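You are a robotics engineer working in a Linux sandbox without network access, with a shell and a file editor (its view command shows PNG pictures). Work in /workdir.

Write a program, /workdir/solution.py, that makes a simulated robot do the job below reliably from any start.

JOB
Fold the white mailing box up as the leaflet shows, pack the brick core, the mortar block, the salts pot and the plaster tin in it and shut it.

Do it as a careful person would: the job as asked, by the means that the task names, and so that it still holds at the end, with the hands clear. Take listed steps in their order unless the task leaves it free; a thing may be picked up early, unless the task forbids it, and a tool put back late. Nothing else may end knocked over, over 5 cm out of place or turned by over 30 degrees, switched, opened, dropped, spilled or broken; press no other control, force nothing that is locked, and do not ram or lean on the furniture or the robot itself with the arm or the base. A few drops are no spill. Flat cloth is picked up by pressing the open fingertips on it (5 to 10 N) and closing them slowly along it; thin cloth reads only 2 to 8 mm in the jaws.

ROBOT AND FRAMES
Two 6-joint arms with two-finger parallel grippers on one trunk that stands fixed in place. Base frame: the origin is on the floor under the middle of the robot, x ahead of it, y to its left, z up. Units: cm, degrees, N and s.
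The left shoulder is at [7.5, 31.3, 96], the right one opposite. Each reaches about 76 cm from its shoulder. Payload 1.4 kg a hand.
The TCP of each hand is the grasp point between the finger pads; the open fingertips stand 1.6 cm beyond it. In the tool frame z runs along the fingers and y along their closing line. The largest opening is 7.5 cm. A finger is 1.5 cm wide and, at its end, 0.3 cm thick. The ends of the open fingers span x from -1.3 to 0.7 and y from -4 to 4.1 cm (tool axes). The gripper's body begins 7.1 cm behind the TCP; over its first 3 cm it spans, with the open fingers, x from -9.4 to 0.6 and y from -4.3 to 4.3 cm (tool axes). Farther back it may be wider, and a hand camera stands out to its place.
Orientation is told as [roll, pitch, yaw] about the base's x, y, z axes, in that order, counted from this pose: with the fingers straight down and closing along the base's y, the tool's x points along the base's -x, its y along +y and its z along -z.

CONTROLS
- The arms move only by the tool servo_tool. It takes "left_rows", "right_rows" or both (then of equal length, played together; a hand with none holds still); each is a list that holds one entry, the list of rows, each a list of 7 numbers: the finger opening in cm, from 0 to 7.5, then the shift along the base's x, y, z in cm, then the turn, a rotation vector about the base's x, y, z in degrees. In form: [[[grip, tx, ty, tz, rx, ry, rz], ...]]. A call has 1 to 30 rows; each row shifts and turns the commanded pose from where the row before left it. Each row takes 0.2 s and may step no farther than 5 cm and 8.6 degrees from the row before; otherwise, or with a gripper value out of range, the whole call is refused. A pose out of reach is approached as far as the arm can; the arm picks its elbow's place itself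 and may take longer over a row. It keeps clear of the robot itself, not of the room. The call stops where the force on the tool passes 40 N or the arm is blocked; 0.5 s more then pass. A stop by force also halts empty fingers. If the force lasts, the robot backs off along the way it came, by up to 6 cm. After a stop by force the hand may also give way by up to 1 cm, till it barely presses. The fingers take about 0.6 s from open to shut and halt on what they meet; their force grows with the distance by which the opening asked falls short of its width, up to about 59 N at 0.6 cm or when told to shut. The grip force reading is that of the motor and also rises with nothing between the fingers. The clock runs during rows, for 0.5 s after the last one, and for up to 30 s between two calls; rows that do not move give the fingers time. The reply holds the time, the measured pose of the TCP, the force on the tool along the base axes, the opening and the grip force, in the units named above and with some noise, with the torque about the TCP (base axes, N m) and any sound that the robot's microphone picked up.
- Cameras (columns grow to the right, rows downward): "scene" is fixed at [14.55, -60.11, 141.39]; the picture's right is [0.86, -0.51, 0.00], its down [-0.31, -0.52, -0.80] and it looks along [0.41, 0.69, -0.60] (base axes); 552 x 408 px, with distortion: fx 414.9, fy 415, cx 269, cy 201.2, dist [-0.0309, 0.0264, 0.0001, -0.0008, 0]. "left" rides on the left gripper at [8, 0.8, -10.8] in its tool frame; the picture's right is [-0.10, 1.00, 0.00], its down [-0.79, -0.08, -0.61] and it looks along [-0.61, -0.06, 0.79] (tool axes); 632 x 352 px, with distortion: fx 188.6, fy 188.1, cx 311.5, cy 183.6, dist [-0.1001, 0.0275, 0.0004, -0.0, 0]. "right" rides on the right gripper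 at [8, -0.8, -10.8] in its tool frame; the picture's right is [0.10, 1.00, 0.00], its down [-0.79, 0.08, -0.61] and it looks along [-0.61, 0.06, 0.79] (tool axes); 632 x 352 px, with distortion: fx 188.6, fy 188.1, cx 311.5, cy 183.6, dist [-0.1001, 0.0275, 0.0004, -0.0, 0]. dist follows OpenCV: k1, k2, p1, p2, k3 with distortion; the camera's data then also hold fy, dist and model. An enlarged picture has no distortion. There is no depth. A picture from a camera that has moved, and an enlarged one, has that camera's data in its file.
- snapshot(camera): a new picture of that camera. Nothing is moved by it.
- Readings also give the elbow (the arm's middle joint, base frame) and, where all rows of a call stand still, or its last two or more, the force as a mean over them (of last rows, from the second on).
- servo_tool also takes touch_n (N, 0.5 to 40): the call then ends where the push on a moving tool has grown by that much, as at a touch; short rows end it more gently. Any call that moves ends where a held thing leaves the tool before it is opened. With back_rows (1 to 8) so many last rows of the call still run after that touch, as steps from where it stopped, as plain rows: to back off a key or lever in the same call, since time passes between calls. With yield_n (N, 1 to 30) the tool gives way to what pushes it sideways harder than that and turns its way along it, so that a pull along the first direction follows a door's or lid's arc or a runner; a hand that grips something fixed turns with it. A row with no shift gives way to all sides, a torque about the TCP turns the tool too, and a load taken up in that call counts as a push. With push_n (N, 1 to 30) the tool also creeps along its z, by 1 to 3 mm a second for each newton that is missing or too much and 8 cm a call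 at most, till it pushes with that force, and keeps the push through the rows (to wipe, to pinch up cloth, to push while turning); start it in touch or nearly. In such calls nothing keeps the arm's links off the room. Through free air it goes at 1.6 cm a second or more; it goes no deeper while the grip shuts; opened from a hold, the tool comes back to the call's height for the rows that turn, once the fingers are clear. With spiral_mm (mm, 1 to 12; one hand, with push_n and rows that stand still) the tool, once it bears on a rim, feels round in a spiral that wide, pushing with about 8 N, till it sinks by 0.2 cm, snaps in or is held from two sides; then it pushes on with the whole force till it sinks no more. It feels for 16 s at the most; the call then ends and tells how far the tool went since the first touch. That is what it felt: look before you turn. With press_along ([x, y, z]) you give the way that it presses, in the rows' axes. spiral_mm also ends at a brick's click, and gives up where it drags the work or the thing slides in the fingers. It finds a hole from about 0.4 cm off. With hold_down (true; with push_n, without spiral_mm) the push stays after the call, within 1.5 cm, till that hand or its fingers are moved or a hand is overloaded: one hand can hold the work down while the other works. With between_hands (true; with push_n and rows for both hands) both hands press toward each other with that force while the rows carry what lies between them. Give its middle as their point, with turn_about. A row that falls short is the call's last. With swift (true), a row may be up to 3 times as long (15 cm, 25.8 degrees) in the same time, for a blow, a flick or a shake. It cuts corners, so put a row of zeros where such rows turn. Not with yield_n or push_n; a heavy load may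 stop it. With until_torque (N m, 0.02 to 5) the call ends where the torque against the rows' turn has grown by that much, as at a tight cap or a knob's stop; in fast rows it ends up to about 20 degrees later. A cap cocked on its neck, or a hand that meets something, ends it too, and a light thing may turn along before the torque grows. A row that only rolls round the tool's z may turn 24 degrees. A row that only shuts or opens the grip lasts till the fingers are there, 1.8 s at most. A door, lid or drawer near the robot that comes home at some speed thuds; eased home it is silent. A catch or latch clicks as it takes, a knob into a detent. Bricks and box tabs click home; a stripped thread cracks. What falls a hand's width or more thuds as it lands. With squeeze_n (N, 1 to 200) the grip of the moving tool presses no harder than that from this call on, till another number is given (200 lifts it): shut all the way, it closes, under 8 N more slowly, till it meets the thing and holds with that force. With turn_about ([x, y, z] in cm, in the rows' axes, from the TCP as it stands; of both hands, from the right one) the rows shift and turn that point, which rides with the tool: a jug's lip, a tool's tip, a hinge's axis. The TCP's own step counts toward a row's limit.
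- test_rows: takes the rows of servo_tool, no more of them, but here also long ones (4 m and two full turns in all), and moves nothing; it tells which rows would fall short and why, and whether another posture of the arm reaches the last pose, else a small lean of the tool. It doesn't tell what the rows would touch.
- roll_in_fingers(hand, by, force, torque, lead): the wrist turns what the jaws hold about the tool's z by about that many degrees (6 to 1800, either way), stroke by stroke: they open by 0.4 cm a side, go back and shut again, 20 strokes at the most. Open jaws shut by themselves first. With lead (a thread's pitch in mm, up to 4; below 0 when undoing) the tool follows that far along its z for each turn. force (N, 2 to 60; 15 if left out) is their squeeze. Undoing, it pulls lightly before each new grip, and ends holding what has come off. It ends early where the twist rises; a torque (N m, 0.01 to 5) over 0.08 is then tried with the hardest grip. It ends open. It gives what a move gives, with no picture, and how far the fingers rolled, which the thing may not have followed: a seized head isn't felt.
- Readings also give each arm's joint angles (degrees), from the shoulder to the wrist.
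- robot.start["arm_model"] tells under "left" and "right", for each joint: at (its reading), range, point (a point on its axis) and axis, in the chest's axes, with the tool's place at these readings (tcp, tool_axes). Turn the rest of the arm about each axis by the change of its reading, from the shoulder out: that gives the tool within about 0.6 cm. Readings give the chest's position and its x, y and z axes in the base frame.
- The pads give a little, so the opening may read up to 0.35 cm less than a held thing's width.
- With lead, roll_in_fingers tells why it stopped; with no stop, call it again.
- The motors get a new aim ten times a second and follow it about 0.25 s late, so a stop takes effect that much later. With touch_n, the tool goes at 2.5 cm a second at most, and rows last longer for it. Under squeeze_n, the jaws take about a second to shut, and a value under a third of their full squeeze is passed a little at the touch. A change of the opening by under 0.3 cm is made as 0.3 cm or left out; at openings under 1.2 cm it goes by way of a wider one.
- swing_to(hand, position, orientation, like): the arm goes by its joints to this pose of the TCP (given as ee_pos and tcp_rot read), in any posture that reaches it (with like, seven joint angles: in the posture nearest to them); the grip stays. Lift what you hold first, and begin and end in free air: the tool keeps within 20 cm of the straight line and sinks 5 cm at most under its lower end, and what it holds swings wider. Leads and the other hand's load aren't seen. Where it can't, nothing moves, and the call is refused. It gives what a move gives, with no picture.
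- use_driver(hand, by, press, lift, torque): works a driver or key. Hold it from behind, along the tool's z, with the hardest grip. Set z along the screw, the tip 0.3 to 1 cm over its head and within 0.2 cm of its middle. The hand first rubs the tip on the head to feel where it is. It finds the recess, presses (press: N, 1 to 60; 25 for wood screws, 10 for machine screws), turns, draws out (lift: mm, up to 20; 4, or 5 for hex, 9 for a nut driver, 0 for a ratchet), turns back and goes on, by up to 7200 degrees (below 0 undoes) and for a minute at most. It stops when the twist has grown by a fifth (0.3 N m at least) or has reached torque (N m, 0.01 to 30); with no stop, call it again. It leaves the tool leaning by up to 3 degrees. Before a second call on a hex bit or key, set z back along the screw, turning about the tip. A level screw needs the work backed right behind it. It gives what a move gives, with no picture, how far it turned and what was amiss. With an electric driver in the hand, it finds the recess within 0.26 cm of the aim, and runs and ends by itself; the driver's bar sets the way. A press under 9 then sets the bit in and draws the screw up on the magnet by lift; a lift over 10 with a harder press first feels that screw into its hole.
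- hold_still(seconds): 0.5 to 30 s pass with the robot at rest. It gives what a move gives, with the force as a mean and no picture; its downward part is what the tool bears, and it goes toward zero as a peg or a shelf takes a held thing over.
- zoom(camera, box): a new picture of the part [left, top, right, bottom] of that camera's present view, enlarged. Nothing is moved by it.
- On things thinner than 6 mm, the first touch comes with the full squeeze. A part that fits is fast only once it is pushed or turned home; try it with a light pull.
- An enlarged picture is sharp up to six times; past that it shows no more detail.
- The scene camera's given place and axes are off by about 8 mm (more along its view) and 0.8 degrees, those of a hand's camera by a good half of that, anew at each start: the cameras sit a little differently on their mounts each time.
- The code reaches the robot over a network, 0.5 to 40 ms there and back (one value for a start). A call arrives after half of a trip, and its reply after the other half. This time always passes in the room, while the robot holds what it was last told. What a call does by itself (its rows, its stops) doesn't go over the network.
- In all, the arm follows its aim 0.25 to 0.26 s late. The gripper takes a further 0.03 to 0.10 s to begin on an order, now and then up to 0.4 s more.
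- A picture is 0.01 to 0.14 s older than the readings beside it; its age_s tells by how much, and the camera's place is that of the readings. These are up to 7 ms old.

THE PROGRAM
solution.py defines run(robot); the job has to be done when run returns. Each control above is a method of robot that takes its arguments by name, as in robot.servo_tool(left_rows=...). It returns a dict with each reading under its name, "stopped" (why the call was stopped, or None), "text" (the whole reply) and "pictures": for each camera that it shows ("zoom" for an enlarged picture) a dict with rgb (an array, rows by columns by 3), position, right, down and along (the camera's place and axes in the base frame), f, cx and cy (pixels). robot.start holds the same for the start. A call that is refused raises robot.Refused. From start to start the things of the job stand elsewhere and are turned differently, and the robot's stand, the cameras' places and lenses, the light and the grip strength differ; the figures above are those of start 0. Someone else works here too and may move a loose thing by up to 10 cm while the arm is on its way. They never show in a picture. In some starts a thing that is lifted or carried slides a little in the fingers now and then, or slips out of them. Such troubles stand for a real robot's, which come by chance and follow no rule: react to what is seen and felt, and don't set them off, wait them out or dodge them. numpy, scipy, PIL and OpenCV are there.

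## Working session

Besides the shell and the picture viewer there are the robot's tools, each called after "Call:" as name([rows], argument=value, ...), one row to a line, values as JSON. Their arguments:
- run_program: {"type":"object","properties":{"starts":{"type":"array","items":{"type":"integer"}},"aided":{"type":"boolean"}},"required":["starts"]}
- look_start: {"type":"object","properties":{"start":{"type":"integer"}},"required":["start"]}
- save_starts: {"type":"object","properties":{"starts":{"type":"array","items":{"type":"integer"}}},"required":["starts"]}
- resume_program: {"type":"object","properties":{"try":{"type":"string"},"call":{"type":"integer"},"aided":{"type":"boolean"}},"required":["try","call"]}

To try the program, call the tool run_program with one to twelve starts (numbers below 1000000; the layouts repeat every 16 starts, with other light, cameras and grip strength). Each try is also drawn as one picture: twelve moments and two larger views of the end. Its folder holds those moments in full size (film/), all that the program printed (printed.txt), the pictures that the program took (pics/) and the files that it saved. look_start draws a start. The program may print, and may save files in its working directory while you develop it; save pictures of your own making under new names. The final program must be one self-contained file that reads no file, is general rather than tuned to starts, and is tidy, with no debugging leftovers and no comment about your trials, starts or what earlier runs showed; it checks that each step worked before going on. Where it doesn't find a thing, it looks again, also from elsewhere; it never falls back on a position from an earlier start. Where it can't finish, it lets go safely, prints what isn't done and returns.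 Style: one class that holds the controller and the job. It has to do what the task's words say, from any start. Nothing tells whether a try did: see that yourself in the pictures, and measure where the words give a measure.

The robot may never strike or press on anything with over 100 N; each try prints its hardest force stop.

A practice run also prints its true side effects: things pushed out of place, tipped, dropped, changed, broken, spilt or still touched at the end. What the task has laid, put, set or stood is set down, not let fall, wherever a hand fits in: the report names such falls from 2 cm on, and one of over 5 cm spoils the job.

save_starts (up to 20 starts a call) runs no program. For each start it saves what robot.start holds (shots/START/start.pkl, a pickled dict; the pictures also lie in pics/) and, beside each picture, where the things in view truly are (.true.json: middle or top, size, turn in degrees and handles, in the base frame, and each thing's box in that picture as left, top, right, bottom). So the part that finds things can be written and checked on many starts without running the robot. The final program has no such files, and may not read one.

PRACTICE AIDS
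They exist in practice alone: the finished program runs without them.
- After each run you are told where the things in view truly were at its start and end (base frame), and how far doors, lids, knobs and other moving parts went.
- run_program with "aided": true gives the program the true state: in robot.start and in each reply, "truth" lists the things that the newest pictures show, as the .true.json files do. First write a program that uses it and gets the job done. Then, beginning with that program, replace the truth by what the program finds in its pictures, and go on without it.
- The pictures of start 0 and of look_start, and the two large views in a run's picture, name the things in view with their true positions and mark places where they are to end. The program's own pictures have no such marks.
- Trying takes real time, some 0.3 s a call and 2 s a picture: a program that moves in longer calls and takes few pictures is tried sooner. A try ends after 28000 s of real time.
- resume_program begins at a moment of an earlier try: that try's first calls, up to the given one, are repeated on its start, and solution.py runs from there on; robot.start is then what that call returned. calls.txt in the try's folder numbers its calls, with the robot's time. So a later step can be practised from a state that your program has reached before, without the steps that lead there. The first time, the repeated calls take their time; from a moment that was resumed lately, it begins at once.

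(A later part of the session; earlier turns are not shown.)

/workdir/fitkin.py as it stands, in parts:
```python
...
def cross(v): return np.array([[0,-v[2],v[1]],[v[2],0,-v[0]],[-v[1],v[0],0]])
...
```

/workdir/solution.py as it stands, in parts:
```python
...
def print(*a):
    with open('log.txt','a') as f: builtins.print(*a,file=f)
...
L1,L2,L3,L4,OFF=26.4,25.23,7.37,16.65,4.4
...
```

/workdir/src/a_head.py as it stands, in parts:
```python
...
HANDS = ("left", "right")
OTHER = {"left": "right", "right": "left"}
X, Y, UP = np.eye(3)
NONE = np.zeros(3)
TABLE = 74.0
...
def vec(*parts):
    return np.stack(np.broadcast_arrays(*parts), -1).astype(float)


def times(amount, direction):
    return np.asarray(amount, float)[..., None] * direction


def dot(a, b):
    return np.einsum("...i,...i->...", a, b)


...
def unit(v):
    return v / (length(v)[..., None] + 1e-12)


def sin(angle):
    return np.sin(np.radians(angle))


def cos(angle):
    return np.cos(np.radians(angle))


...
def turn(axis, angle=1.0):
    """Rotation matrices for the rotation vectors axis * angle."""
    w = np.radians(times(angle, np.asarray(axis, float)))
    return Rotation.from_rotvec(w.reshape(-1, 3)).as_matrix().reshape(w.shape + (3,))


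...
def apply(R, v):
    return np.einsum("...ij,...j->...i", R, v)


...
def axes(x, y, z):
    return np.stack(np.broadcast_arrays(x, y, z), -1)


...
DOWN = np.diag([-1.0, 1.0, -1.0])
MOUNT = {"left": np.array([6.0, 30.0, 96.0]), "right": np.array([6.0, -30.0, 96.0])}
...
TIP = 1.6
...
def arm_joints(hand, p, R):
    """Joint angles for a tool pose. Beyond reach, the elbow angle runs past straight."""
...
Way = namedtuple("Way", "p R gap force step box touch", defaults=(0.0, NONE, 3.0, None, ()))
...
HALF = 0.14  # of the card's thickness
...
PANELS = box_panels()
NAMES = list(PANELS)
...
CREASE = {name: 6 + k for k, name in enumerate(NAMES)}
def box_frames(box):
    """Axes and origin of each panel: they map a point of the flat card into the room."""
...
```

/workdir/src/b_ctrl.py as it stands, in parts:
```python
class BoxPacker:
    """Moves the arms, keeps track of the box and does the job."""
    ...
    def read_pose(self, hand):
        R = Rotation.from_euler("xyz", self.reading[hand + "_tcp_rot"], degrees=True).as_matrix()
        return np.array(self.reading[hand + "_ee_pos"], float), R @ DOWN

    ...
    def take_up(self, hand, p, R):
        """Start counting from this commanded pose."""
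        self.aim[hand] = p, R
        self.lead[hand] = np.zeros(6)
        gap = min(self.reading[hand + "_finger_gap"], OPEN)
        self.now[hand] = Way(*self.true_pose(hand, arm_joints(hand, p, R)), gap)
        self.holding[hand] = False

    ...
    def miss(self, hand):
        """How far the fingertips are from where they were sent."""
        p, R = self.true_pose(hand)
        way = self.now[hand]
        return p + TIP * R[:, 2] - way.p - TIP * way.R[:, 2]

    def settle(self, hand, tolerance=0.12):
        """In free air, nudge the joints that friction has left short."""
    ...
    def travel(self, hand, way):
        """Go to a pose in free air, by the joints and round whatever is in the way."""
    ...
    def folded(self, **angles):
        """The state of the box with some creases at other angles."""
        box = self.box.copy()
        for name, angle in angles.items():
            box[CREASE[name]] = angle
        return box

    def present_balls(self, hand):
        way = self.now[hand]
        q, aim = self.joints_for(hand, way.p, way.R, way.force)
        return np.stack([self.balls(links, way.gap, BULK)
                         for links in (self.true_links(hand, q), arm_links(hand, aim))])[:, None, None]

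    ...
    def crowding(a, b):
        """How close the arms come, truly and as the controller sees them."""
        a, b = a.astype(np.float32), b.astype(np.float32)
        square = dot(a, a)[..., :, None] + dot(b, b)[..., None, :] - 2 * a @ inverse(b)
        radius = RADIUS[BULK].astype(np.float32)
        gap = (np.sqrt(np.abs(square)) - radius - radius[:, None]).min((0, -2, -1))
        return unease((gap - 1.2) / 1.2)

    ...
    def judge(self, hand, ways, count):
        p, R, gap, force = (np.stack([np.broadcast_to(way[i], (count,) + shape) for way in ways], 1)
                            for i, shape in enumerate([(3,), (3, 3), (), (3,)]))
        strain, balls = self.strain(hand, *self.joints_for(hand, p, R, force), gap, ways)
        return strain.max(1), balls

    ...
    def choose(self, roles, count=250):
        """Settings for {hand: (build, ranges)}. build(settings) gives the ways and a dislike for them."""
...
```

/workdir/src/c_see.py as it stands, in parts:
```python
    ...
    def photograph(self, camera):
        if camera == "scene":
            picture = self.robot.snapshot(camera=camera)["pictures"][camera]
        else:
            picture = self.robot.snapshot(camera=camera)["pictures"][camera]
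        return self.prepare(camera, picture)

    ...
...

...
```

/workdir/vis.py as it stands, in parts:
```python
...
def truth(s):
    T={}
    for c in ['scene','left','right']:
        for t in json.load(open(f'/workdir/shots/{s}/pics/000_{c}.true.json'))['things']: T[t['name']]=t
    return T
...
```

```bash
                offset, slopes, *rest = self.edge_rows(picture, self.state + change[:count], change[own],
                                                       self.spread, shrink)
                wide = np.zeros((len(offset), size_all))
                wide[:, :count], wide[:, own] = slopes[:, :count], slopes[:, count:]
                parts.append((offset, wide, *rest))
            offset, slopes, reach, size, found, owner = (np.concatenate(part) for part in zip(*parts))
            noise = np.hypot(reach * size / 5, 0.05)
            step = np.zeros(size_all)
            for _ in range(5):
                weight = found / (1 + ((offset - slopes @ step) / noise) ** 2) / (2.5 * noise) ** 2
                known = prior + slopes.T @ (slopes * weight[:, None])
                step = np.linalg.solve(known, slopes.T @ (weight * offset) - prior @ change)
            change += step
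        matched = found & (np.abs(offset - slopes @ step) < 1.2 * size + 0.1)
        tally = np.array([np.bincount(owner, weights, len(NAMES)) for weights in (None, matched)], float)
        return self.state + change[:count], np.linalg.inv(known)[:count, :count], tally

    def doubt(self, shift=0.0, heading=0.0, **creases):
        """Admit that the box may have slid, turned or folded."""
        for index, amount in [(0, shift), (1, shift), (5, heading)] + [(CREASE[n], a) for n, a in creases.items()]:
            self.spread[BOX.start + index, BOX.start + index] += amount ** 2

    def expect(self, index, value, doubt):
        """Set one value of the box's state anew, given by its index or its crease's name."""
        i = BOX.start + CREASE.get(index, index)
        self.state[i] = value
        self.spread[i, :] = self.spread[:, i] = 0
        self.spread[i, i] = doubt ** 2

E
cd /workdir && cat > t_fit.py <<'E'
import pickle,numpy as np,time,sys
exec(open('src/a_head.py').read()+open('src/b_ctrl.py').read()+open('src/c_see.py').read())
import vis,kin
np.set_printoptions(precision=2,suppress=True,linewidth=220)
q=np.array([20,30,70,40,10,50.]); print(np.abs(tool_pose('left',q)[0]-kin.fk('left',q)[0]).max(),arm_joints('left',*tool_pose('left',q)),len(BALLS),BULK.sum(),len(EDGE_POINTS))
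class R: pass
for s in (4,12,7):
    out,T,sc=pickle.load(open(f'runs/015_start{s}/cal.pkl','rb')); r=R(); r.start=vis.start(s)
    B=BoxPacker(r); B.expect(0,T['centre'][0]+.5,1); B.expect(1,T['centre'][1]-.5,1); B.expect(5,T['yaw']+1,2)
    print(s,T['centre'],T['yaw'])
    P={'left':[],'right':[]}
    for h,c,rd,p in out:
        if p is None: B.reading=rd; continue
        P[h].append(B.prepare(h,p))
    seq=[[B.prepare('scene',sc)]]+[[a] for ab in zip(P['left'],P['right']) for a in ab]
    for i,pics in enumerate(seq):
        t=time.time(); h=pics[0]['camera']
        before=B.true_pose(h,pics[0]['joints'][h])[0] if h!='scene' else 0
        B.state,B.spread,tally=B.fit(pics)
        after=B.true_pose(h,pics[0]['joints'][h])[0] if h!='scene' else np.zeros(3)
        if i<11 or i>24: print(' ',h[0],tally.sum(1),'box',B.box[:6],'dTCP',after-before,round(time.time()-t,2))
    print(B.state[:22],'\n',B.state[22:44],'\n',B.state[44:50],'\n',np.sqrt(np.diag(B.spread))[:22])
E
python3 t_fit.py
```

```text
0.0 [20. 30. 70. 40. 10. 50.] 85 57 1299
4 [38.9, 5.5, 74.1] -15.0
  s [114. 113.] box [ 39.34   5.76  74.14  -0.     0.   -15.04] dTCP [0. 0. 0.] 0.09
  l [253. 247.] box [ 39.12   5.6   74.14  -0.     0.   -14.89] dTCP [0.82 0.21 0.89] 0.12
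  r [167. 166.] box [ 39.35   5.52  74.14  -0.     0.   -14.82] dTCP [0.9  0.16 1.43] 0.08
  l [247. 245.] box [ 38.93   5.64  74.14  -0.     0.   -14.61] dTCP [-0.26  0.03 -0.1 ] 0.12
  r [179. 178.] box [ 38.86   5.69  74.14  -0.     0.   -14.67] dTCP [-0.18  0.04 -0.11] 0.08
  l [139. 135.] box [ 38.83   5.78  74.14  -0.     0.   -14.69] dTCP [ 0.34 -0.05 -0.09] 0.07
  r [225. 225.] box [ 38.77   5.73  74.14  -0.     0.   -14.71] dTCP [ 0.1   0.03 -0.09] 0.11
  l [220. 220.] box [ 38.78   5.71  74.14  -0.     0.   -14.71] dTCP [-0.05 -0.11 -0.07] 0.11
  r [174. 171.] box [ 38.9    5.7   74.14  -0.     0.   -14.63] dTCP [ 0.23  0.28 -0.35] 0.09
  l [177. 174.] box [ 38.87   5.73  74.14  -0.     0.   -14.61] dTCP [-0.01  0.06 -0.02] 0.09
  r [263. 260.] box [ 38.89   5.68  74.14  -0.     0.   -14.59] dTCP [-0.18 -0.07  0.06] 0.12
  l [317. 314.] box [ 38.88   5.67  74.14  -0.     0.   -14.57] dTCP [ 0.02 -0.01  0.02] 0.13
  r [250. 250.] box [ 38.89   5.68  74.14  -0.     0.   -14.57] dTCP [-0.01  0.   -0.02] 0.11
  l [141. 140.] box [ 38.89   5.68  74.14  -0.     0.   -14.57] dTCP [-0.02  0.    0.02] 0.08
  r [193. 193.] box [ 38.88   5.69  74.14  -0.     0.   -14.57] dTCP [ 0.    0.07 -0.04] 0.09
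[-0.26 -0.31  0.23 -0.91  0.66  1.81  0.26 -0.11  0.11  0.26 -0.9  -0.02  0.08  0.23  0.72  1.02  0.19  0.09 -0.37 -0.16  0.26  0.04] 
 [ 0.57 -0.38 -0.74 -0.67 -1.83  2.55 -0.2   0.2  -0.17 -0.2  -0.63  0.01  0.05  0.21  0.51  0.67  0.12 -0.29 -0.32 -0.09 -0.1   0.18] 
 [ 0.18 -0.66 -0.36 -0.51 -0.39  0.26] 
 [0.63 0.83 0.78 0.52 0.18 0.49 0.41 0.33 0.26 0.21 0.28 0.49 0.04 0.13 0.22 0.38 0.05 0.11 0.12 0.11 0.09 0.47]
12 [44.7, -0.7, 74.1] 23.0
  s [245. 244.] box [45.21 -0.88 74.14  0.   -0.   23.06] dTCP [0. 0. 0.] 0.09
  l [193. 191.] box [44.75 -1.05 74.14  0.   -0.   23.02] dTCP [0.82 0.06 0.68] 0.09
  r [178. 178.] box [45.08 -0.9  74.14  0.   -0.   23.22] dTCP [1.4  0.49 0.46] 0.09
  l [170. 170.] box [44.8  -0.79 74.14  0.    0.   23.19] dTCP [ 0.03 -0.02  0.16] 0.09
  r [170. 169.] box [44.87 -0.75 74.14  0.    0.   23.24] dTCP [-0.08 -0.08  0.37] 0.08
  l [178. 176.] box [44.78 -0.59 74.14  0.    0.   23.17] dTCP [ 0.22  0.06 -0.  ] 0.09
  r [145. 144.] box [44.8  -0.61 74.14  0.    0.   23.2 ] dTCP [-0.06  0.02  0.03] 0.08
  l [230. 230.] box [44.84 -0.48 74.14  0.    0.   23.16] dTCP [ 0.17 -0.13 -0.08] 0.1
  r [158. 158.] box [44.8  -0.43 74.14  0.    0.   23.09] dTCP [-0.05  0.1   0.18] 0.08
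  l [156. 155.] box [44.87 -0.43 74.14  0.    0.   23.06] dTCP [-0.02 -0.02  0.22] 0.08
  r [144. 144.] box [44.9  -0.37 74.14  0.    0.   23.07] dTCP [ 0.11  0.   -0.16] 0.08
  l [162. 161.] box [44.87 -0.35 74.14  0.    0.   23.18] dTCP [-0.02  0.01 -0.08] 0.08
  r [174. 171.] box [44.88 -0.34 74.14  0.    0.   23.19] dTCP [0.04 0.02 0.02] 0.09
  l [140. 140.] box [44.88 -0.34 74.14  0.    0.   23.19] dTCP [ 0. -0. -0.] 0.09
  r [132. 132.] box [44.88 -0.34 74.14  0.    0.   23.19] dTCP [ 0.01  0.   -0.03] 0.08
[ 0.87 -0.04  0.87  0.42 -1.22  3.97  0.61 -0.2  -0.13  0.06 -0.86  0.05  0.04  0.04  0.64  1.02 -0.04  0.32 -0.11 -0.18  0.53  0.04] 
 [ 0.28 -1.42  1.1  -2.66  1.08  0.65 -0.36 -0.12 -0.3  -0.37 -0.46  0.01  0.07 -0.03  0.76  0.94 -0.36 -0.03  0.08  0.28  0.11  0.07] 
 [-0.43  0.26 -0.81 -0.31  0.51  0.16] 
 [0.62 0.99 0.81 0.47 0.19 0.49 0.35 0.33 0.29 0.26 0.32 0.49 0.04 0.14 0.21 0.38 0.05 0.11 0.14 0.09 0.1  0.47]
7 [39.1, 1.2, 74.1] -4.0
  s [186. 184.] box [39.8   0.36 74.14 -0.   -0.   -4.02] dTCP [0. 0. 0.] 0.09
  l [229. 225.] box [39.38  0.88 74.14 -0.   -0.   -3.97] dTCP [ 1.18 -0.2   0.49] 0.09
  r [162. 161.] box [39.39  1.   74.14 -0.   -0.   -4.  ] dTCP [0.52 0.06 1.13] 0.08
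  l [221. 220.] box [38.91  1.16 74.14 -0.    0.   -3.84] dTCP [-0.2   0.03  0.22] 0.09
  r [195. 191.] box [38.55  0.99 74.14  0.    0.   -4.13] dTCP [ 0.29 -0.51  0.03] 0.08
  l [138. 134.] box [38.58  1.05 74.14  0.    0.   -4.18] dTCP [ 0.23 -0.04  0.04] 0.07
  r [245. 243.] box [38.59  1.04 74.14  0.    0.   -4.17] dTCP [-0.   -0.08 -0.35] 0.09
  l [171. 168.] box [38.62  1.03 74.14  0.    0.   -4.2 ] dTCP [-0.01 -0.01 -0.02] 0.08
  r [167. 167.] box [38.69  1.05 74.14  0.    0.   -4.12] dTCP [ 0.06  0.08 -0.07] 0.08
  l [155. 153.] box [38.72  1.07 74.14  0.    0.   -4.14] dTCP [-0.13 -0.05  0.13] 0.08
  r [162. 160.] box [38.71  1.06 74.14  0.    0.   -4.15] dTCP [-0.01 -0.03  0.04] 0.08
  l [263. 259.] box [38.74  1.1  74.14  0.    0.   -4.17] dTCP [ 0.03 -0.02  0.03] 0.11
  r [219. 218.] box [38.75  1.1  74.14  0.    0.   -4.17] dTCP [-0. -0. -0.] 0.09
  l [153. 151.] box [38.74  1.11 74.14  0.    0.   -4.16] dTCP [0.   0.02 0.02] 0.08
  r [198. 196.] box [38.73  1.11 74.14  0.    0.   -4.16] dTCP [ 0.   -0.02 -0.  ] 0.09
[-0.55  0.4  -0.6   0.79  2.7  -0.12  0.32 -0.57 -0.13 -0.1  -0.96 -0.02  0.03  0.29  0.43  0.94 -0.17  0.08 -0.06  0.22  0.55 -0.06] 
 [ 0.1  -0.29  0.71 -0.03 -0.51 -1.32  0.16  0.12 -0.03 -0.26 -0.93 -0.01  0.03  0.09  0.77  0.94  0.43 -0.02 -0.36 -0.75  0.11 -0.04] 
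 [-0.68  0.88  0.65  0.02 -0.07  0.28] 
 [0.67 0.82 0.75 0.46 0.17 0.5  0.39 0.33 0.26 0.23 0.27 0.49 0.04 0.14 0.22 0.4  0.06 0.11 0.14 0.09 0.11 0.47]
```

```bash
cd /workdir/src && sed -i 's/^ARM_MEAN = .*/ARM_MEAN = [0] * 10 + [-0.6, 0] + [0.06, 0.2, 0.6, 0.9] + [0] * 6/' a_head.py && cat > d_job.py <<'E'
    def look(self, cameras=("scene",) + HANDS):
        self.state, self.spread, tally = self.fit([self.photograph(camera) for camera in cameras])
        return tally

    # ------------------------------------------------------------ families of hand paths

    def on_card(self, name, u, v, box=None):
        R, origin = box_frames(self.box if box is None else box)
        return origin[NAMES.index(name)] + apply(R[NAMES.index(name)], vec(u, v, HALF))

    def hinge(self, name, box=None):
        """A crease's middle, its direction, and the panel's outward and inner directions at any angle."""
        box = (self.box if box is None else box).copy()
        box[CREASE[name]] = 0
        R, origin = (part[NAMES.index(name)] for part in box_frames(box))
        out, up = R @ (*PANELS[name].outward, 0), R[:, 2]
        return (origin + R @ (*PANELS[name].hinge, 0), np.cross(up, out),
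                lambda a: times(cos(a), out) + times(sin(a), up),
                lambda a: times(cos(a), up) - times(sin(a), out))

    def pressing(self, name, us, vs, force, gap=0.0):
        """Press a panel down on the table."""
        def build(a):
            R = turn(UP, a["heading"]) @ DOWN @ turn(Y, a["lean"]) @ turn(X, a["tip"])
            p = self.on_card(name, a["u"], a["v"]) - TIP * R[..., 2]
            p = p + times(0.65 * np.abs(R[..., 2, 0]) + 0.3 * np.abs(R[..., 2, 1]), UP)
            back = unit(2 * UP - R[..., 2])
            ways = [Way(p + 7.5 * back, R, gap), Way(p + 0.8 * back, R, gap, step=2, touch=(name,)),
                    Way(p, R, gap, -force * UP, step=0.6, touch=(name,))]
            return ways, (a["lean"] / 70) ** 2 + (a["tip"] / 50) ** 2

        return build, dict(u=us, v=vs, heading=(-180, 180), lean=(-45, 28), tip=(0, 0) if gap else (-30, 30))

    def prying(self, name, radius, places, angle, press, lift, also=None):
        """Lift a panel off the table by the friction of one fingertip against its edge."""
        def build(a):
            middle, along, out, inner = self.hinge(name)
            facing = axes(np.cross(inner(78), -out(78)), inner(78), -out(78)) @ turn(Y, a["slant"])
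            R = facing @ turn(UP, 180 * (a["flip"] > 0))
            start = middle + times(a["place"], along) - apply(facing, (0, -2, TIP))
            start = start + times(0.65 * np.abs(sin(a["slant"])) - HALF + 0.06, UP)
            edge = start + radius * out(0)
            ways = [Way(edge + 0.8 * out(0) + 5 * UP, R, 4), Way(edge + 0.8 * out(0) + 0.7 * UP, R, 4, step=2),
                    Way(edge + 0.7 * out(0), R, 4, -2.5 * UP, step=0.5),
                    Way(edge, R, 4, -2.5 * UP - press * out(0), step=0.3)]
            for t in np.linspace(0, angle, 7):
                box = self.folded(**{n: t for n in (name, also) if n})
                ways.append(Way(start + radius * out(t), R, 4, min(t / 8, 1) * lift * inner(t) - press * out(t),
                                step=0.5 if t < 10 else 1.0, box=box, touch=NAMES))
            ways.append(ways[-1]._replace(p=ways[-1].p + 1.5 * out(angle), force=NONE))
            ways.append(ways[-1]._replace(p=ways[-1].p + 3 * out(angle) + 2 * UP, step=2))
            return ways, (a["slant"] / 60) ** 2 + ((a["place"] - np.mean(places)) / 12) ** 2

        return build, dict(place=places, slant=(-35, 35), flip=(-1, 1))

    def pushing(self, name, radius, places, angle, moment, start=None, leans=(-15, 35)):
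        """Fold a raised panel on with the shut fingers behind its edge."""
        def build(a):
            middle, along, out, inner = self.hinge(name)
            first = self.box[CREASE[name]] if start is None else start
            ways = []
            for t in np.linspace(first, angle, 9):
                aim = 90 - a["lean"] + a["follow"] * (t - first) / (angle - first)
                facing = axes(np.cross(inner(aim), -out(aim)), inner(aim), -out(aim)) @ turn(Y, a["slant"])
                R = facing @ turn(UP, 180 * (a["flip"] > 0))
                p = middle + times(a["place"], along) + radius * out(t) - HALF * inner(t)
                p = p - apply(facing, (0, 0.45, TIP - 1.3)) - times(1.3 * np.maximum(sin(t - aim), 0), inner(t))
                ways.append(Way(p, R, 0, moment / radius * inner(t), step=0.7, box=self.folded(**{name: t}), touch=(name,)))
            clear = ways[0]._replace(p=ways[0].p + 1.0 * out(0), force=NONE, step=2)
            ways = [clear._replace(p=clear.p + 6 * UP, touch=()), clear] + ways
            ways[2] = ways[2]._replace(force=NONE)
            ways.append(ways[-1]._replace(p=ways[-1].p - 2.5 * inner(angle - 10), force=NONE, step=1))
            ways.append(ways[-1]._replace(p=ways[-1].p + 5 * UP, step=2.5))
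            return ways, (a["slant"] / 70) ** 2 + ((a["lean"] - 15) / 40) ** 2 + ((a["place"] - np.mean(places)) / 15) ** 2

        return build, dict(place=places, slant=(-45, 45), flip=(-1, 1), lean=leans, follow=(0, 45))

    # ------------------------------------------------------------ carrying them out

    def park(self, hand):
        self.let_go(hand)
        self.travel(hand, Way(MOUNT[hand] * (1, 1.3, 1) + (22, 0, 4), DOWN, self.now[hand].gap))

    def let_go(self, hand):
        if self.holding[hand]:
            self.follow({hand: self.holding[hand]})
            self.holding[hand] = False

    def approach(self, hand, ways):
        """Go to the first of these ways, with the other hand clear of all of them."""
        other = OTHER[hand]
        if not self.holding[other] and self.crowding(self.judge(hand, ways, 1)[1], self.present_balls(other)).max() > 0.5:
            self.park(other)
        self.travel(hand, ways[0])

    def team_up(self, work, hold, hands=HANDS):
        """Have one hand hold the box and bring the other to the start of its work."""
        for hand in hands:
            if self.holding[OTHER[hand]] and hold is None:
                cost, settings = self.choose({hand: work})
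                break
        else:
            for hand in HANDS:
                self.let_go(hand)
            cost, settings, hand = min((self.choose({h: work, OTHER[h]: hold}) + (h,) for h in hands),
                                       key=lambda option: option[0])
            self.note("plan", hand, cost, settings)
            holder = OTHER[hand]
            self.approach(holder, hold[0](settings[holder])[0])
            self.look((holder,))
            ways = hold[0](settings[holder])[0]
            self.follow({holder: ways[1:]})
            self.holding[holder] = ways[-2::-1]
            self.doubt(0.2, 0.5)
        self.approach(hand, work[0](settings[hand])[0])
        self.look()
        return hand, work[0](settings[hand])[0]

    def note(self, *a):
        pass

    # ------------------------------------------------------------ the job

    def calibrate(self):
        """Look at the flat card with each hand from varied postures."""
        for hand in HANDS:
            seen = []

            def build(a):
                R = turn(vec(a["about x"], a["about y"], 0)) @ turn(UP, a["heading"]) @ DOWN
                p = vec(self.box[0] + a["x"], self.box[1] + a["y"] * np.sign(MOUNT[hand][1]), TABLE + a["z"])
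                at, axis = self.camera_mount[hand]
                facing = dot(apply(R, axis[:, 2]), unit(self.on_card("base", 0, 4) - p - apply(R, at)))
                wrist = arm_joints(hand, p, R)[..., 3:] / (25, 25, 60)
                alike = sum(np.exp(-dot(wrist - old, wrist - old) / 2) for old in seen)
                return [Way(p, R, 0.0)], alike + 3 * (1 - facing)

            ranges = {"x": (-12, 6), "y": (-5, 16), "z": (8, 16), "about x": (-35, 35), "about y": (-35, 35),
                      "heading": (-180, 180)}
            ways = []
            for _ in range(6):
                ways += build(self.choose({hand: (build, ranges)}, count=120)[1][hand])[0]
                seen.append(arm_joints(hand, *ways[-1][:2])[3:] / (25, 25, 60))
            for i in np.argsort([wrist[2] for wrist in seen]):
                self.approach(hand, [ways[i]])
                self.look((hand,))
            self.park(hand)

    def survey(self):
        for hand in HANDS:
            self.park(hand)
        self.find_card()
        self.calibrate()
        self.look(("scene",))

    @property
    def far(self):
        return "+" if cos(self.box[5]) > 0 else "-"

    @property
    def near(self):
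        return "-" if self.far == "+" else "+"

    def break_far_side(self):
        s = int(self.far + "1")
        side, tilt = "side" + self.far, "tilt" + self.far
        hand, ways = self.team_up(self.prying(tilt, 25.77, (-3, 3), 44, 5, 1.2, also=side),
                                  self.pressing(side, sorted((12.0 * s, 12.6 * s)), (-1.5, 1.5), 14))
        self.follow({hand: ways[1:2]})
        self.settle(hand)
        self.follow({hand: ways[2:4]})
        self.follow({hand: ways[4:6]})
        self.follow({hand: ways[6:8]})
        self.follow({hand: ways[8:-2]})
        self.follow({hand: ways[-2:]})
        self.expect(tilt, 28, 8)
        self.expect(side, 28, 8)
        self.doubt(0.5, 2)
        self.look()

    def steps(self):
        return [self.survey, self.break_far_side]


def run(robot):
    job = BoxPacker(robot)
    for step in job.steps():
        step()
E
cat > z_dev.py <<'E'


# ================= development harness =================
import os, pickle, time, traceback, sys
from PIL import Image
np.set_printoptions(precision=2, suppress=True, linewidth=220)
def LOG(*a):
    if 'runs' in os.getcwd():
        with open('log.txt', 'a') as f: print(*a, file=f)
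    else: print(*a)
def START(): return int(os.getcwd().split('start')[-1].split('_')[0]) if 'runs' in os.getcwd() else int(os.environ.get('START', 0))
def VAR(): return START() // 16
PART = {'front wall': 'front', 'wall top': 'top', 'inner wall': 'inner', 'back wall': 'back', 'lid': 'lid', 'lid flap': 'flap'}
for _w, _t in (('right', '+'), ('left', '-')):
    PART.update({_w + ' side': 'side' + _t, _w + ' front ear': 'front ear' + _t, _w + ' back ear': 'back ear' + _t, _w + ' lid wing': 'wing' + _t})
SHORT = {n: n.replace('front ear', 'fe').replace('back ear', 'be').replace('side', 's').replace('wing', 'w').replace('tilt', 't') for n in NAMES}
class Proxy:
    def __init__(s, r, calls=0):
        s.r = r; s.start = r.start; s.Refused = r.Refused; s.calls = calls; s.truth = {}; s.fresh = set(); s.absorb(r.start)
    def absorb(s, rep):
        T = rep.get('truth') or []
        if isinstance(T, dict): T = T['things']
        T = {t['name'].replace('white mailing box ', ''): t for t in T}
        s.truth.update(T); s.fresh = set(T)
    def __getattr__(s, n):
        def f(**k):
            s.calls += 1; rep = getattr(s.r, n)(**k); s.absorb(rep)
            for l in rep.get('text', '').split('\n'):
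                if any(w in l.lower() for w in ('sound', 'heard', 'click', 'thud', 'out of reach', 'left the')): LOG('   ##', l[-160:])
            if rep.get('stopped'): LOG('   ## stopped', rep['stopped'])
            return rep
        return f
    def angles(s): return {PART[k]: t['now'] for k, t in s.truth.items() if k in PART}
    def text(s):
        b = s.truth.get('white mailing box')
        if not b: return ''
        return f"{b['centre']} {b['yaw']:.0f}/{b['tilt']} " + ' '.join(f"{SHORT[PART[k]]}={t['now']:.0f}" + ('' if k in s.fresh else '?') for k, t in sorted(s.truth.items()) if k in PART and abs(t['now']) > 1.4)
class Dev(BoxPacker):
    cheat = True
    def note(s, *a):
        def f(x):
            if isinstance(x, dict): return '{' + ' '.join(f'{k}:{f(v)}' for k, v in x.items()) + '}'
            return f'{x:.2f}' if isinstance(x, float) else str(x)
        LOG(' ', *map(f, a))
    def follow(s, paths, **k):
        super().follow(paths, **k)
        for h in paths:
            LOG(f"  c{s.robot.calls} t{s.reading['clock']:.0f} {h[0]} miss", turn(UP, -s.box[5]) @ s.miss(h), 'F', np.round(turn(UP, -s.box[5]) @ s.now[h].force, 1), 'g', s.reading[h + '_finger_gap'], '|', s.robot.text())
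    def find_card(s):
        if not s.cheat: return super().find_card()
        s.robot.snapshot(camera='scene'); b = s.robot.truth['white mailing box']
        s.expect(0, b['centre'][0], 1); s.expect(1, b['centre'][1], 1); s.expect(5, b['yaw'], 2); s.leaflet = b['centre'][0] + 20
        s.look(('scene',))
    def fit(s, pictures):
        r = super().fit(pictures)
        if any(abs(a) > 1 for a in s.box[6:]) or len(pictures) > 1:
            pickle.dump((pictures, s.state, s.spread, s.camera_mount, r, dict(s.robot.truth), s.robot.angles()), open(f'fit{s.robot.calls:03d}.pkl', 'wb'))
        return r
    def look(s, *a, **k):
        t = super().look(*a, **k); T = s.robot.angles()
        bad = {n: v for n, v in T.items() if abs(v - s.box[CREASE[n]]) > 3}
        LOG(f"  c{s.robot.calls} look {int(t[1].sum())}/{int(t[0].sum())}", s.box[[0, 1, 5]], ' '.join(f'{SHORT[n]}={s.box[CREASE[n]]:.0f}' for n in NAMES if abs(s.box[CREASE[n]]) > 1.4), '| OFF' if bad else '', ' '.join(f'{SHORT[n]}={v:.0f}' for n, v in bad.items()))
        if s.cheat:
            for n, v in bad.items(): s.expect(n, v, 1)
            for n, t_ in s.robot.truth.items():
                if n in ('brick core', 'mortar block', 'salts pot', 'plaster tin'): s.things[n] = np.array(t_['centre'])
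        return t
def run(robot):
    first = 0; job = None
    src = CONFIG.get('resume', {}); src = src.get(START()) if isinstance(src, dict) else src
    if src and robot.start.get('clock', 0) > 0.01:
        calls, D, first = pickle.load(open(f'/workdir/runs/{src}.pkl', 'rb'))
        job = Dev.__new__(Dev); job.__dict__.update(D); job.robot = Proxy(robot, calls); job.robot.truth = {**job.old_truth, **job.robot.truth}
    else: job = Dev(Proxy(robot))
    job.cheat = CONFIG.get('cheat', True)
    steps = job.steps()
    for i in range(first, min(len(steps), CONFIG.get('until', 99))):
        LOG(f'== {i} {getattr(steps[i], "__name__", "")} call {job.robot.calls}'); t = time.time()
        try: steps[i]()
        except Exception: LOG(traceback.format_exc()[-700:]); break
        job.old_truth = job.robot.truth
        pickle.dump((job.robot.calls, {k: v for k, v in job.__dict__.items() if k != 'robot'}, i + 1), open(f'state{i + 1}.pkl', 'wb'))
    LOG(f'== end call {job.robot.calls}', job.robot.text())
E
cd /workdir && cat > mk.sh <<'E'
#!/bin/bash
# usage: mk.sh 'python dict for CONFIG'
cd /workdir; cat src/a_head.py src/b_ctrl.py src/c_see.py src/d_job.py > main.py
cat main.py src/z_dev.py > solution.py; echo "CONFIG = ${1:-{\}}" >> solution.py
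python3 -m py_compile solution.py
E
chmod +x mk.sh; cat > fake.py <<'E'
# offline stand-in: kinematics only, no vision
import sys,os,pickle,numpy as np,importlib.util,time
n=int(sys.argv[1]); os.environ['START']=str(n)
sp=importlib.util.spec_from_file_location('sol','/workdir/solution.py'); S=importlib.util.module_from_spec(sp); sys.modules['sol']=S; sp.loader.exec_module(S)
import vis
class Fake:
    Refused=ValueError
    def __init__(s,n):
        s.start=vis.start(n%16); s.start['truth']=[t for t in vis.truth(n%16).values() if 'now' not in t]; s.t=0
        s.P={h:[np.array(s.start[h+'_ee_pos'],float),S.Rotation.from_euler('xyz',s.start[h+'_tcp_rot'],degrees=True).as_matrix()@S.DOWN,7.5] for h in('left','right')}
    def rep(s):
        d=dict(s.start); d.update(text='',stopped=None,clock=round(s.t,1))
        for h,(p,R,g) in s.P.items(): d[h+'_ee_pos']=list(p); d[h+'_tcp_rot']=list(S.Rotation.from_matrix(R@S.DOWN).as_euler('xyz',degrees=True)); d[h+'_finger_gap']=g
        return d
    def servo_tool(s,**k):
        for h in s.P:
            for r in k.get(h+'_rows',[[]])[0]:
                assert np.linalg.norm(r[1:4])<=5 and np.linalg.norm(r[4:])<=8.6
                s.P[h][0]=s.P[h][0]+r[1:4]; s.P[h][1]=S.turn(r[4:])@s.P[h][1]; s.P[h][2]=r[0]
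        s.t+=.5+.2*max(len(k.get(h+'_rows',[[]])[0]) for h in s.P); return s.rep()
    def hold_still(s,seconds): s.t+=seconds; return s.rep()
    def snapshot(s,**k): return s.rep()
S.Dev.photograph=lambda s,c:None
S.Dev.fit=lambda s,p:(s.state,s.spread,np.ones((2,len(S.NAMES))))
S.Dev.settle=lambda s,*a,**k:None
os.chdir('/tmp'); t=time.time(); S.run(Fake(n)); print('cpu',time.time()-t)
E
./mk.sh && python3 fake.py 4
```

```text
== 0 survey call 0
  c3 look 17/17 [ 38.9   5.5 -15. ]   
  c4 look 17/17 [ 38.9   5.5 -15. ]   
  c5 look 17/17 [ 38.9   5.5 -15. ]   
  c6 look 17/17 [ 38.9   5.5 -15. ]   
  c7 look 17/17 [ 38.9   5.5 -15. ]   
  c8 look 17/17 [ 38.9   5.5 -15. ]   
  c9 look 17/17 [ 38.9   5.5 -15. ]   
  c11 look 17/17 [ 38.9   5.5 -15. ]   
  c12 look 17/17 [ 38.9   5.5 -15. ]   
  c13 look 17/17 [ 38.9   5.5 -15. ]   
  c14 look 17/17 [ 38.9   5.5 -15. ]   
  c15 look 17/17 [ 38.9   5.5 -15. ]   
  c16 look 17/17 [ 38.9   5.5 -15. ]   
  c17 look 17/17 [ 38.9   5.5 -15. ]   
== 1 break_far_side call 17
  plan left 0.90 {left:{place:-3.00 slant:-13.67 flip:0.14} right:{u:12.39 v:-1.34 heading:83.27 lean:-15.43 tip:2.68}}
  c18 look 17/17 [ 38.9   5.5 -15. ]   
  c19 t54 r miss [-4.06 -4.38 -7.44] F [  0.   0. -14.] g 0.0 | [38.9, 5.5, 74.1] -15/0 
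  c20 look 17/17 [ 38.9   5.5 -15. ]   
  c21 t58 l miss [-0.6  -0.15 -0.36] F [0. 0. 0.] g 4.0 | [38.9, 5.5, 74.1] -15/0 
  c22 t60 l miss [4.62 0.55 1.1 ] F [ 5.  -0.  -2.5] g 4.0 | [38.9, 5.5, 74.1] -15/0 
  c23 t62 l miss [ 5.42 -0.21  2.82] F [5.1 0.  0.5] g 4.0 | [38.9, 5.5, 74.1] -15/0 
  c24 t64 l miss [4.42 0.14 2.41] F [ 5.1  0.  -0.8] g 4.0 | [38.9, 5.5, 74.1] -15/0 
  c25 t67 l miss [2.79 0.68 0.2 ] F [ 4.4 -0.  -2.6] g 4.0 | [38.9, 5.5, 74.1] -15/0 
  c26 t68 l miss [-0.04 -0.18  0.64] F [0. 0. 0.] g 4.0 | [38.9, 5.5, 74.1] -15/0 
  c26 look 17/17 [ 38.9   5.5 -15. ] t+=28 s+=28  
== end call 26 [38.9, 5.5, 74.1] -15/0 
cpu 2.101952075958252
```

```bash
cd /workdir && sed -i 's/self.prying(tilt, 25.77, (-3, 3)/self.prying(tilt, 25.77, (-0.5, 0.5)/; s/(-1.5, 1.5), 14))/(-0.5, 0.5), 14))/' src/d_job.py && ./mk.sh
```

```text
(no output)
```

Call:
run_program(starts=[4,12], aided=true)

```text
start 4: the program crashed; ended at 54 s after 31 calls; force stops 0; side effects: none; picture: runs/016_start4/film.png
truly, at the start (base frame, cm): white mailing box middle [38.9, 5.5, 74.1], turned -15.0 degrees; brick core middle [36.5, 40.1, 75.4], turned 109.0 degrees; white mailing box inside top [38.9, 5.7, 74.3], turned -15.0 degrees; mortar block middle [25.4, 44.5, 75.4], turned -167.0 degrees; salts pot middle [56.5, -30.1, 75.5], turned -125.0 degrees; plaster tin middle [38.5, -29.1, 75.3], turned -86.0 degrees; white mailing box left back ear middle [29.0, 18.7, 74.1], turned to 0.0 degrees (shut 90.0, open 0.0); white mailing box left lid wing middle [32.6, 28.5, 74.1], turned to 0.0 degrees (shut 90.0, open 0.0); white mailing box back wall middle [41.5, 15.6, 74.1], turned to -0.0 degrees (shut 90.0, open 0.0); white mailing box lid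 middle [44.0, 25.2, 74.1], turned to 0.0 degrees (shut 90.0, open 0.0); white mailing box left side middle [26.4, 8.7, 74.1], turned to 0.0 degrees (shut 90.0, open 0.0); white mailing box left front ear middle [23.8, -1.2, 74.1], turned to -0.0 degrees (shut 90.0, open 0.0); white mailing box wall top middle [35.5, -7.6, 74.1], turned to -0.0 degrees (shut 90.0, open 0.0); white mailing box inner wall middle [34.7, -10.5, 74.1], turned to -0.0 degrees (shut 90.0, open 0.0); white mailing box lid flap middle [46.4, 34.3, 74.1], turned to 0.0 degrees (shut 90.0, open 0.0); white mailing box front wall middle [36.3, -4.6, 74.1], turned to -0.0 degrees (shut 90.0, open 0.0)
truly, at the end (base frame, cm): white mailing box middle [38.9, 5.5, 74.1], turned -15.0 degrees; brick core middle [36.5, 40.1, 75.4], turned 109.0 degrees; white mailing box inside top [38.9, 5.7, 74.3], turned -15.0 degrees; mortar block middle [25.4, 44.5, 75.4], turned -167.0 degrees; salts pot middle [56.5, -30.1, 75.5], turned -125.0 degrees; plaster tin middle [38.5, -29.1, 75.3], turned -86.0 degrees; white mailing box left lid wing middle [32.6, 28.5, 74.1], turned to 0.0 degrees (shut 90.0, open 0.0); white mailing box lid flap middle [46.4, 34.3, 74.1], turned to 0.0 degrees (shut 90.0, open 0.0); white mailing box left back ear middle [29.0, 18.7, 74.1], turned to 0.0 degrees (shut 90.0, open 0.0); white mailing box lid middle [44.0, 25.2, 74.1], turned to 0.0 degrees (shut 90.0, open 0.0); white mailing box back wall middle [41.5, 15.6, 74.1], turned to -0.0 degrees (shut 90.0, open 0.0); white mailing box inner wall middle [34.7, -10.5, 74.1], turned to -0.0 degrees (shut 90.0, open 0.0); white mailing box left side middle [26.4, 8.7, 74.1], turned to 0.0 degrees (shut 90.0, open 0.0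); white mailing box right lid wing middle [55.5, 22.5, 74.1], turned to 0.0 degrees (shut 90.0, open 0.0); white mailing box wall top middle [35.5, -7.6, 74.1], turned to -0.0 degrees (shut 90.0, open 0.0); white mailing box front wall middle [36.3, -4.6, 74.1], turned to -0.0 degrees (shut 90.0, open 0.0)
truly, parts that move: white mailing box left back ear turns from 90 (shut) to 0 (open) degrees: 0 at the start, 0 to 0 on the way, 0 at the end; white mailing box left lid wing turns from 90 (shut) to 0 (open) degrees: 0 at the start, 0 to 0 on the way, 0 at the end; white mailing box back wall turns from 90 (shut) to 0 (open) degrees: -0 at the start, -0 to -0 on the way, -0 at the end; white mailing box lid turns from 90 (shut) to 0 (open) degrees: 0 at the start, 0 to 0 on the way, 0 at the end; white mailing box left side turns from 90 (shut) to 0 (open) degrees: 0 at the start, 0 to 0 on the way, 0 at the end; white mailing box left front ear turns from 90 (shut) to 0 (open) degrees: -0 at the start, -0 to -0 on the way, -0 at the end; white mailing box wall top turns from 90 (shut) to 0 (open) degrees: -0 at the start, -0 to -0 on the way, -0 at the end; white mailing box inner wall turns from 90 (shut) to 0 (open) degrees: -0 at the start, -0 to -0 on the way, -0 at the end
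Traceback (most recent call last):
  File "solution.py", line 1018, in run
    pickle.dump((job.robot.calls, {k: v for k, v in job.__dict__.items() if k != 'robot'}, i + 1), open(f'state{i + 1}.pkl', 'wb'))
    ~~~~~~~~~~~^^^^^^^^^^^^^^^^^^^^^^^^^^^^^^^^^^^^^^^^^^^^^^^^^^^^^^^^^^^^^^^^^^^^^^^^^^^^^^^^^^^^^^^^^^^^^^^^^^^^^^^^^^^^^^^^^^^^
_pickle.PicklingError: Can't pickle <class '<run_path>.Way'>: import of module '<run_path>' failed

start 12: the program crashed; ended at 52 s after 31 calls; force stops 0; side effects: none; picture: runs/016_start12/film.png
truly, at the start (base frame, cm): white mailing box middle [44.7, -0.7, 74.1], turned 23.0 degrees; brick core middle [41.2, 47.7, 75.4], turned -167.0 degrees; white mailing box inside top [44.7, -0.5, 74.3], turned 23.0 degrees; mortar block middle [61.8, 45.7, 75.4], turned 29.0 degrees; salts pot middle [58.8, -26.2, 75.5], turned 160.0 degrees; plaster tin middle [33.2, -27.1, 75.3], turned -158.0 degrees; white mailing box left side middle [32.8, -5.7, 74.1], turned to 0.0 degrees (shut 90.0, open 0.0); white mailing box left front ear middle [36.8, -15.1, 74.1], turned to -0.0 degrees (shut 90.0, open 0.0); white mailing box left back ear middle [28.9, 3.8, 74.1], turned to 0.0 degrees (shut 90.0, open 0.0); white mailing box front wall middle [48.8, -10.3, 74.1], turned to -0.0 degrees (shut 90.0, open 0.0); white mailing box wall top middle [50.0, -13.1, 74.1], turned to -0.0 degrees (shut 90.0, open 0.0); white mailing box left lid wing middle [25.9, 13.8, 74.1], turned to 0.0 degrees (shut 90.0, open 0.0); white mailing box lid middle [36.9, 18.1, 74.1], turned to 0.0 degrees (shut 90.0, open 0.0); white mailing box inner wall middle [51.1, -15.9, 74.1], turned to -0.0 degrees (shut 90.0, open 0.0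); white mailing box lid flap middle [33.2, 26.8, 74.1], turned to 0.0 degrees (shut 90.0, open 0.0); white mailing box back wall middle [40.7, 9.0, 74.1], turned to -0.0 degrees (shut 90.0, open 0.0)
truly, at the end (base frame, cm): white mailing box middle [44.7, -0.7, 74.1], turned 23.0 degrees; brick core middle [41.2, 47.7, 75.4], turned -167.0 degrees; white mailing box inside top [44.7, -0.5, 74.3], turned 23.0 degrees; mortar block middle [61.8, 45.7, 75.4], turned 29.0 degrees; salts pot middle [58.8, -26.2, 75.5], turned 160.0 degrees; plaster tin middle [33.2, -27.1, 75.3], turned -158.0 degrees; white mailing box lid flap middle [33.2, 26.8, 74.1], turned to 0.0 degrees (shut 90.0, open 0.0); white mailing box lid middle [36.9, 18.1, 74.1], turned to 0.0 degrees (shut 90.0, open 0.0); white mailing box right lid wing middle [47.6, 23.0, 74.1], turned to 0.0 degrees (shut 90.0, open 0.0); white mailing box left lid wing middle [25.9, 13.8, 74.1], turned to 0.0 degrees (shut 90.0, open 0.0); white mailing box left front ear middle [36.8, -15.1, 74.1], turned to -0.0 degrees (shut 90.0, open 0.0); white mailing box back wall middle [40.7, 9.0, 74.1], turned to -0.0 degrees (shut 90.0, open 0.0); white mailing box inner wall middle [51.1, -15.9, 74.1], turned to -0.0 degrees (shut 90.0, open 0.0); white mailing box left side middle [32.8, -5.7, 74.1], turned to 0.0 degrees (shut 90.0, open 0.0); white mailing box wall top middle [50.0, -13.1, 74.1], turned to -0.0 degrees (shut 90.0, open 0.0); white mailing box right back ear middle [52.7, 13.8, 74.1], turned to 0.0 degrees (shut 90.0, open 0.0)
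truly, parts that move: white mailing box left side turns from 90 (shut) to 0 (open) degrees: 0 at the start, 0 to 0 on the way, 0 at the end; white mailing box left front ear turns from 90 (shut) to 0 (open) degrees: -0 at the start, -0 to -0 on the way, -0 at the end; white mailing box left back ear turns from 90 (shut) to 0 (open) degrees: 0 at the start, 0 to 0 on the way, 0 at the end; white mailing box front wall turns from 90 (shut) to 0 (open) degrees: -0 at the start, -0 to -0 on the way, -0 at the end; white mailing box wall top turns from 90 (shut) to 0 (open) degrees: -0 at the start, -0 to -0 on the way, -0 at the end; white mailing box left lid wing turns from 90 (shut) to 0 (open) degrees: 0 at the start, 0 to 0 on the way, 0 at the end; white mailing box lid turns from 90 (shut) to 0 (open) degrees: 0 at the start, 0 to 0 on the way, 0 at the end; white mailing box inner wall turns from 90 (shut) to 0 (open) degrees: -0 at the start, -0 to -0 on the way, -0 at the end
Traceback (most recent call last):
  File "solution.py", line 1018, in run
    pickle.dump((job.robot.calls, {k: v for k, v in job.__dict__.items() if k != 'robot'}, i + 1), open(f'state{i + 1}.pkl', 'wb'))
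    ~~~~~~~~~~~^^^^^^^^^^^^^^^^^^^^^^^^^^^^^^^^^^^^^^^^^^^^^^^^^^^^^^^^^^^^^^^^^^^^^^^^^^^^^^^^^^^^^^^^^^^^^^^^^^^^^^^^^^^^^^^^^^^^
_pickle.PicklingError: Can't pickle <class '<run_path>.Way'>: import of module '<run_path>' failed
```

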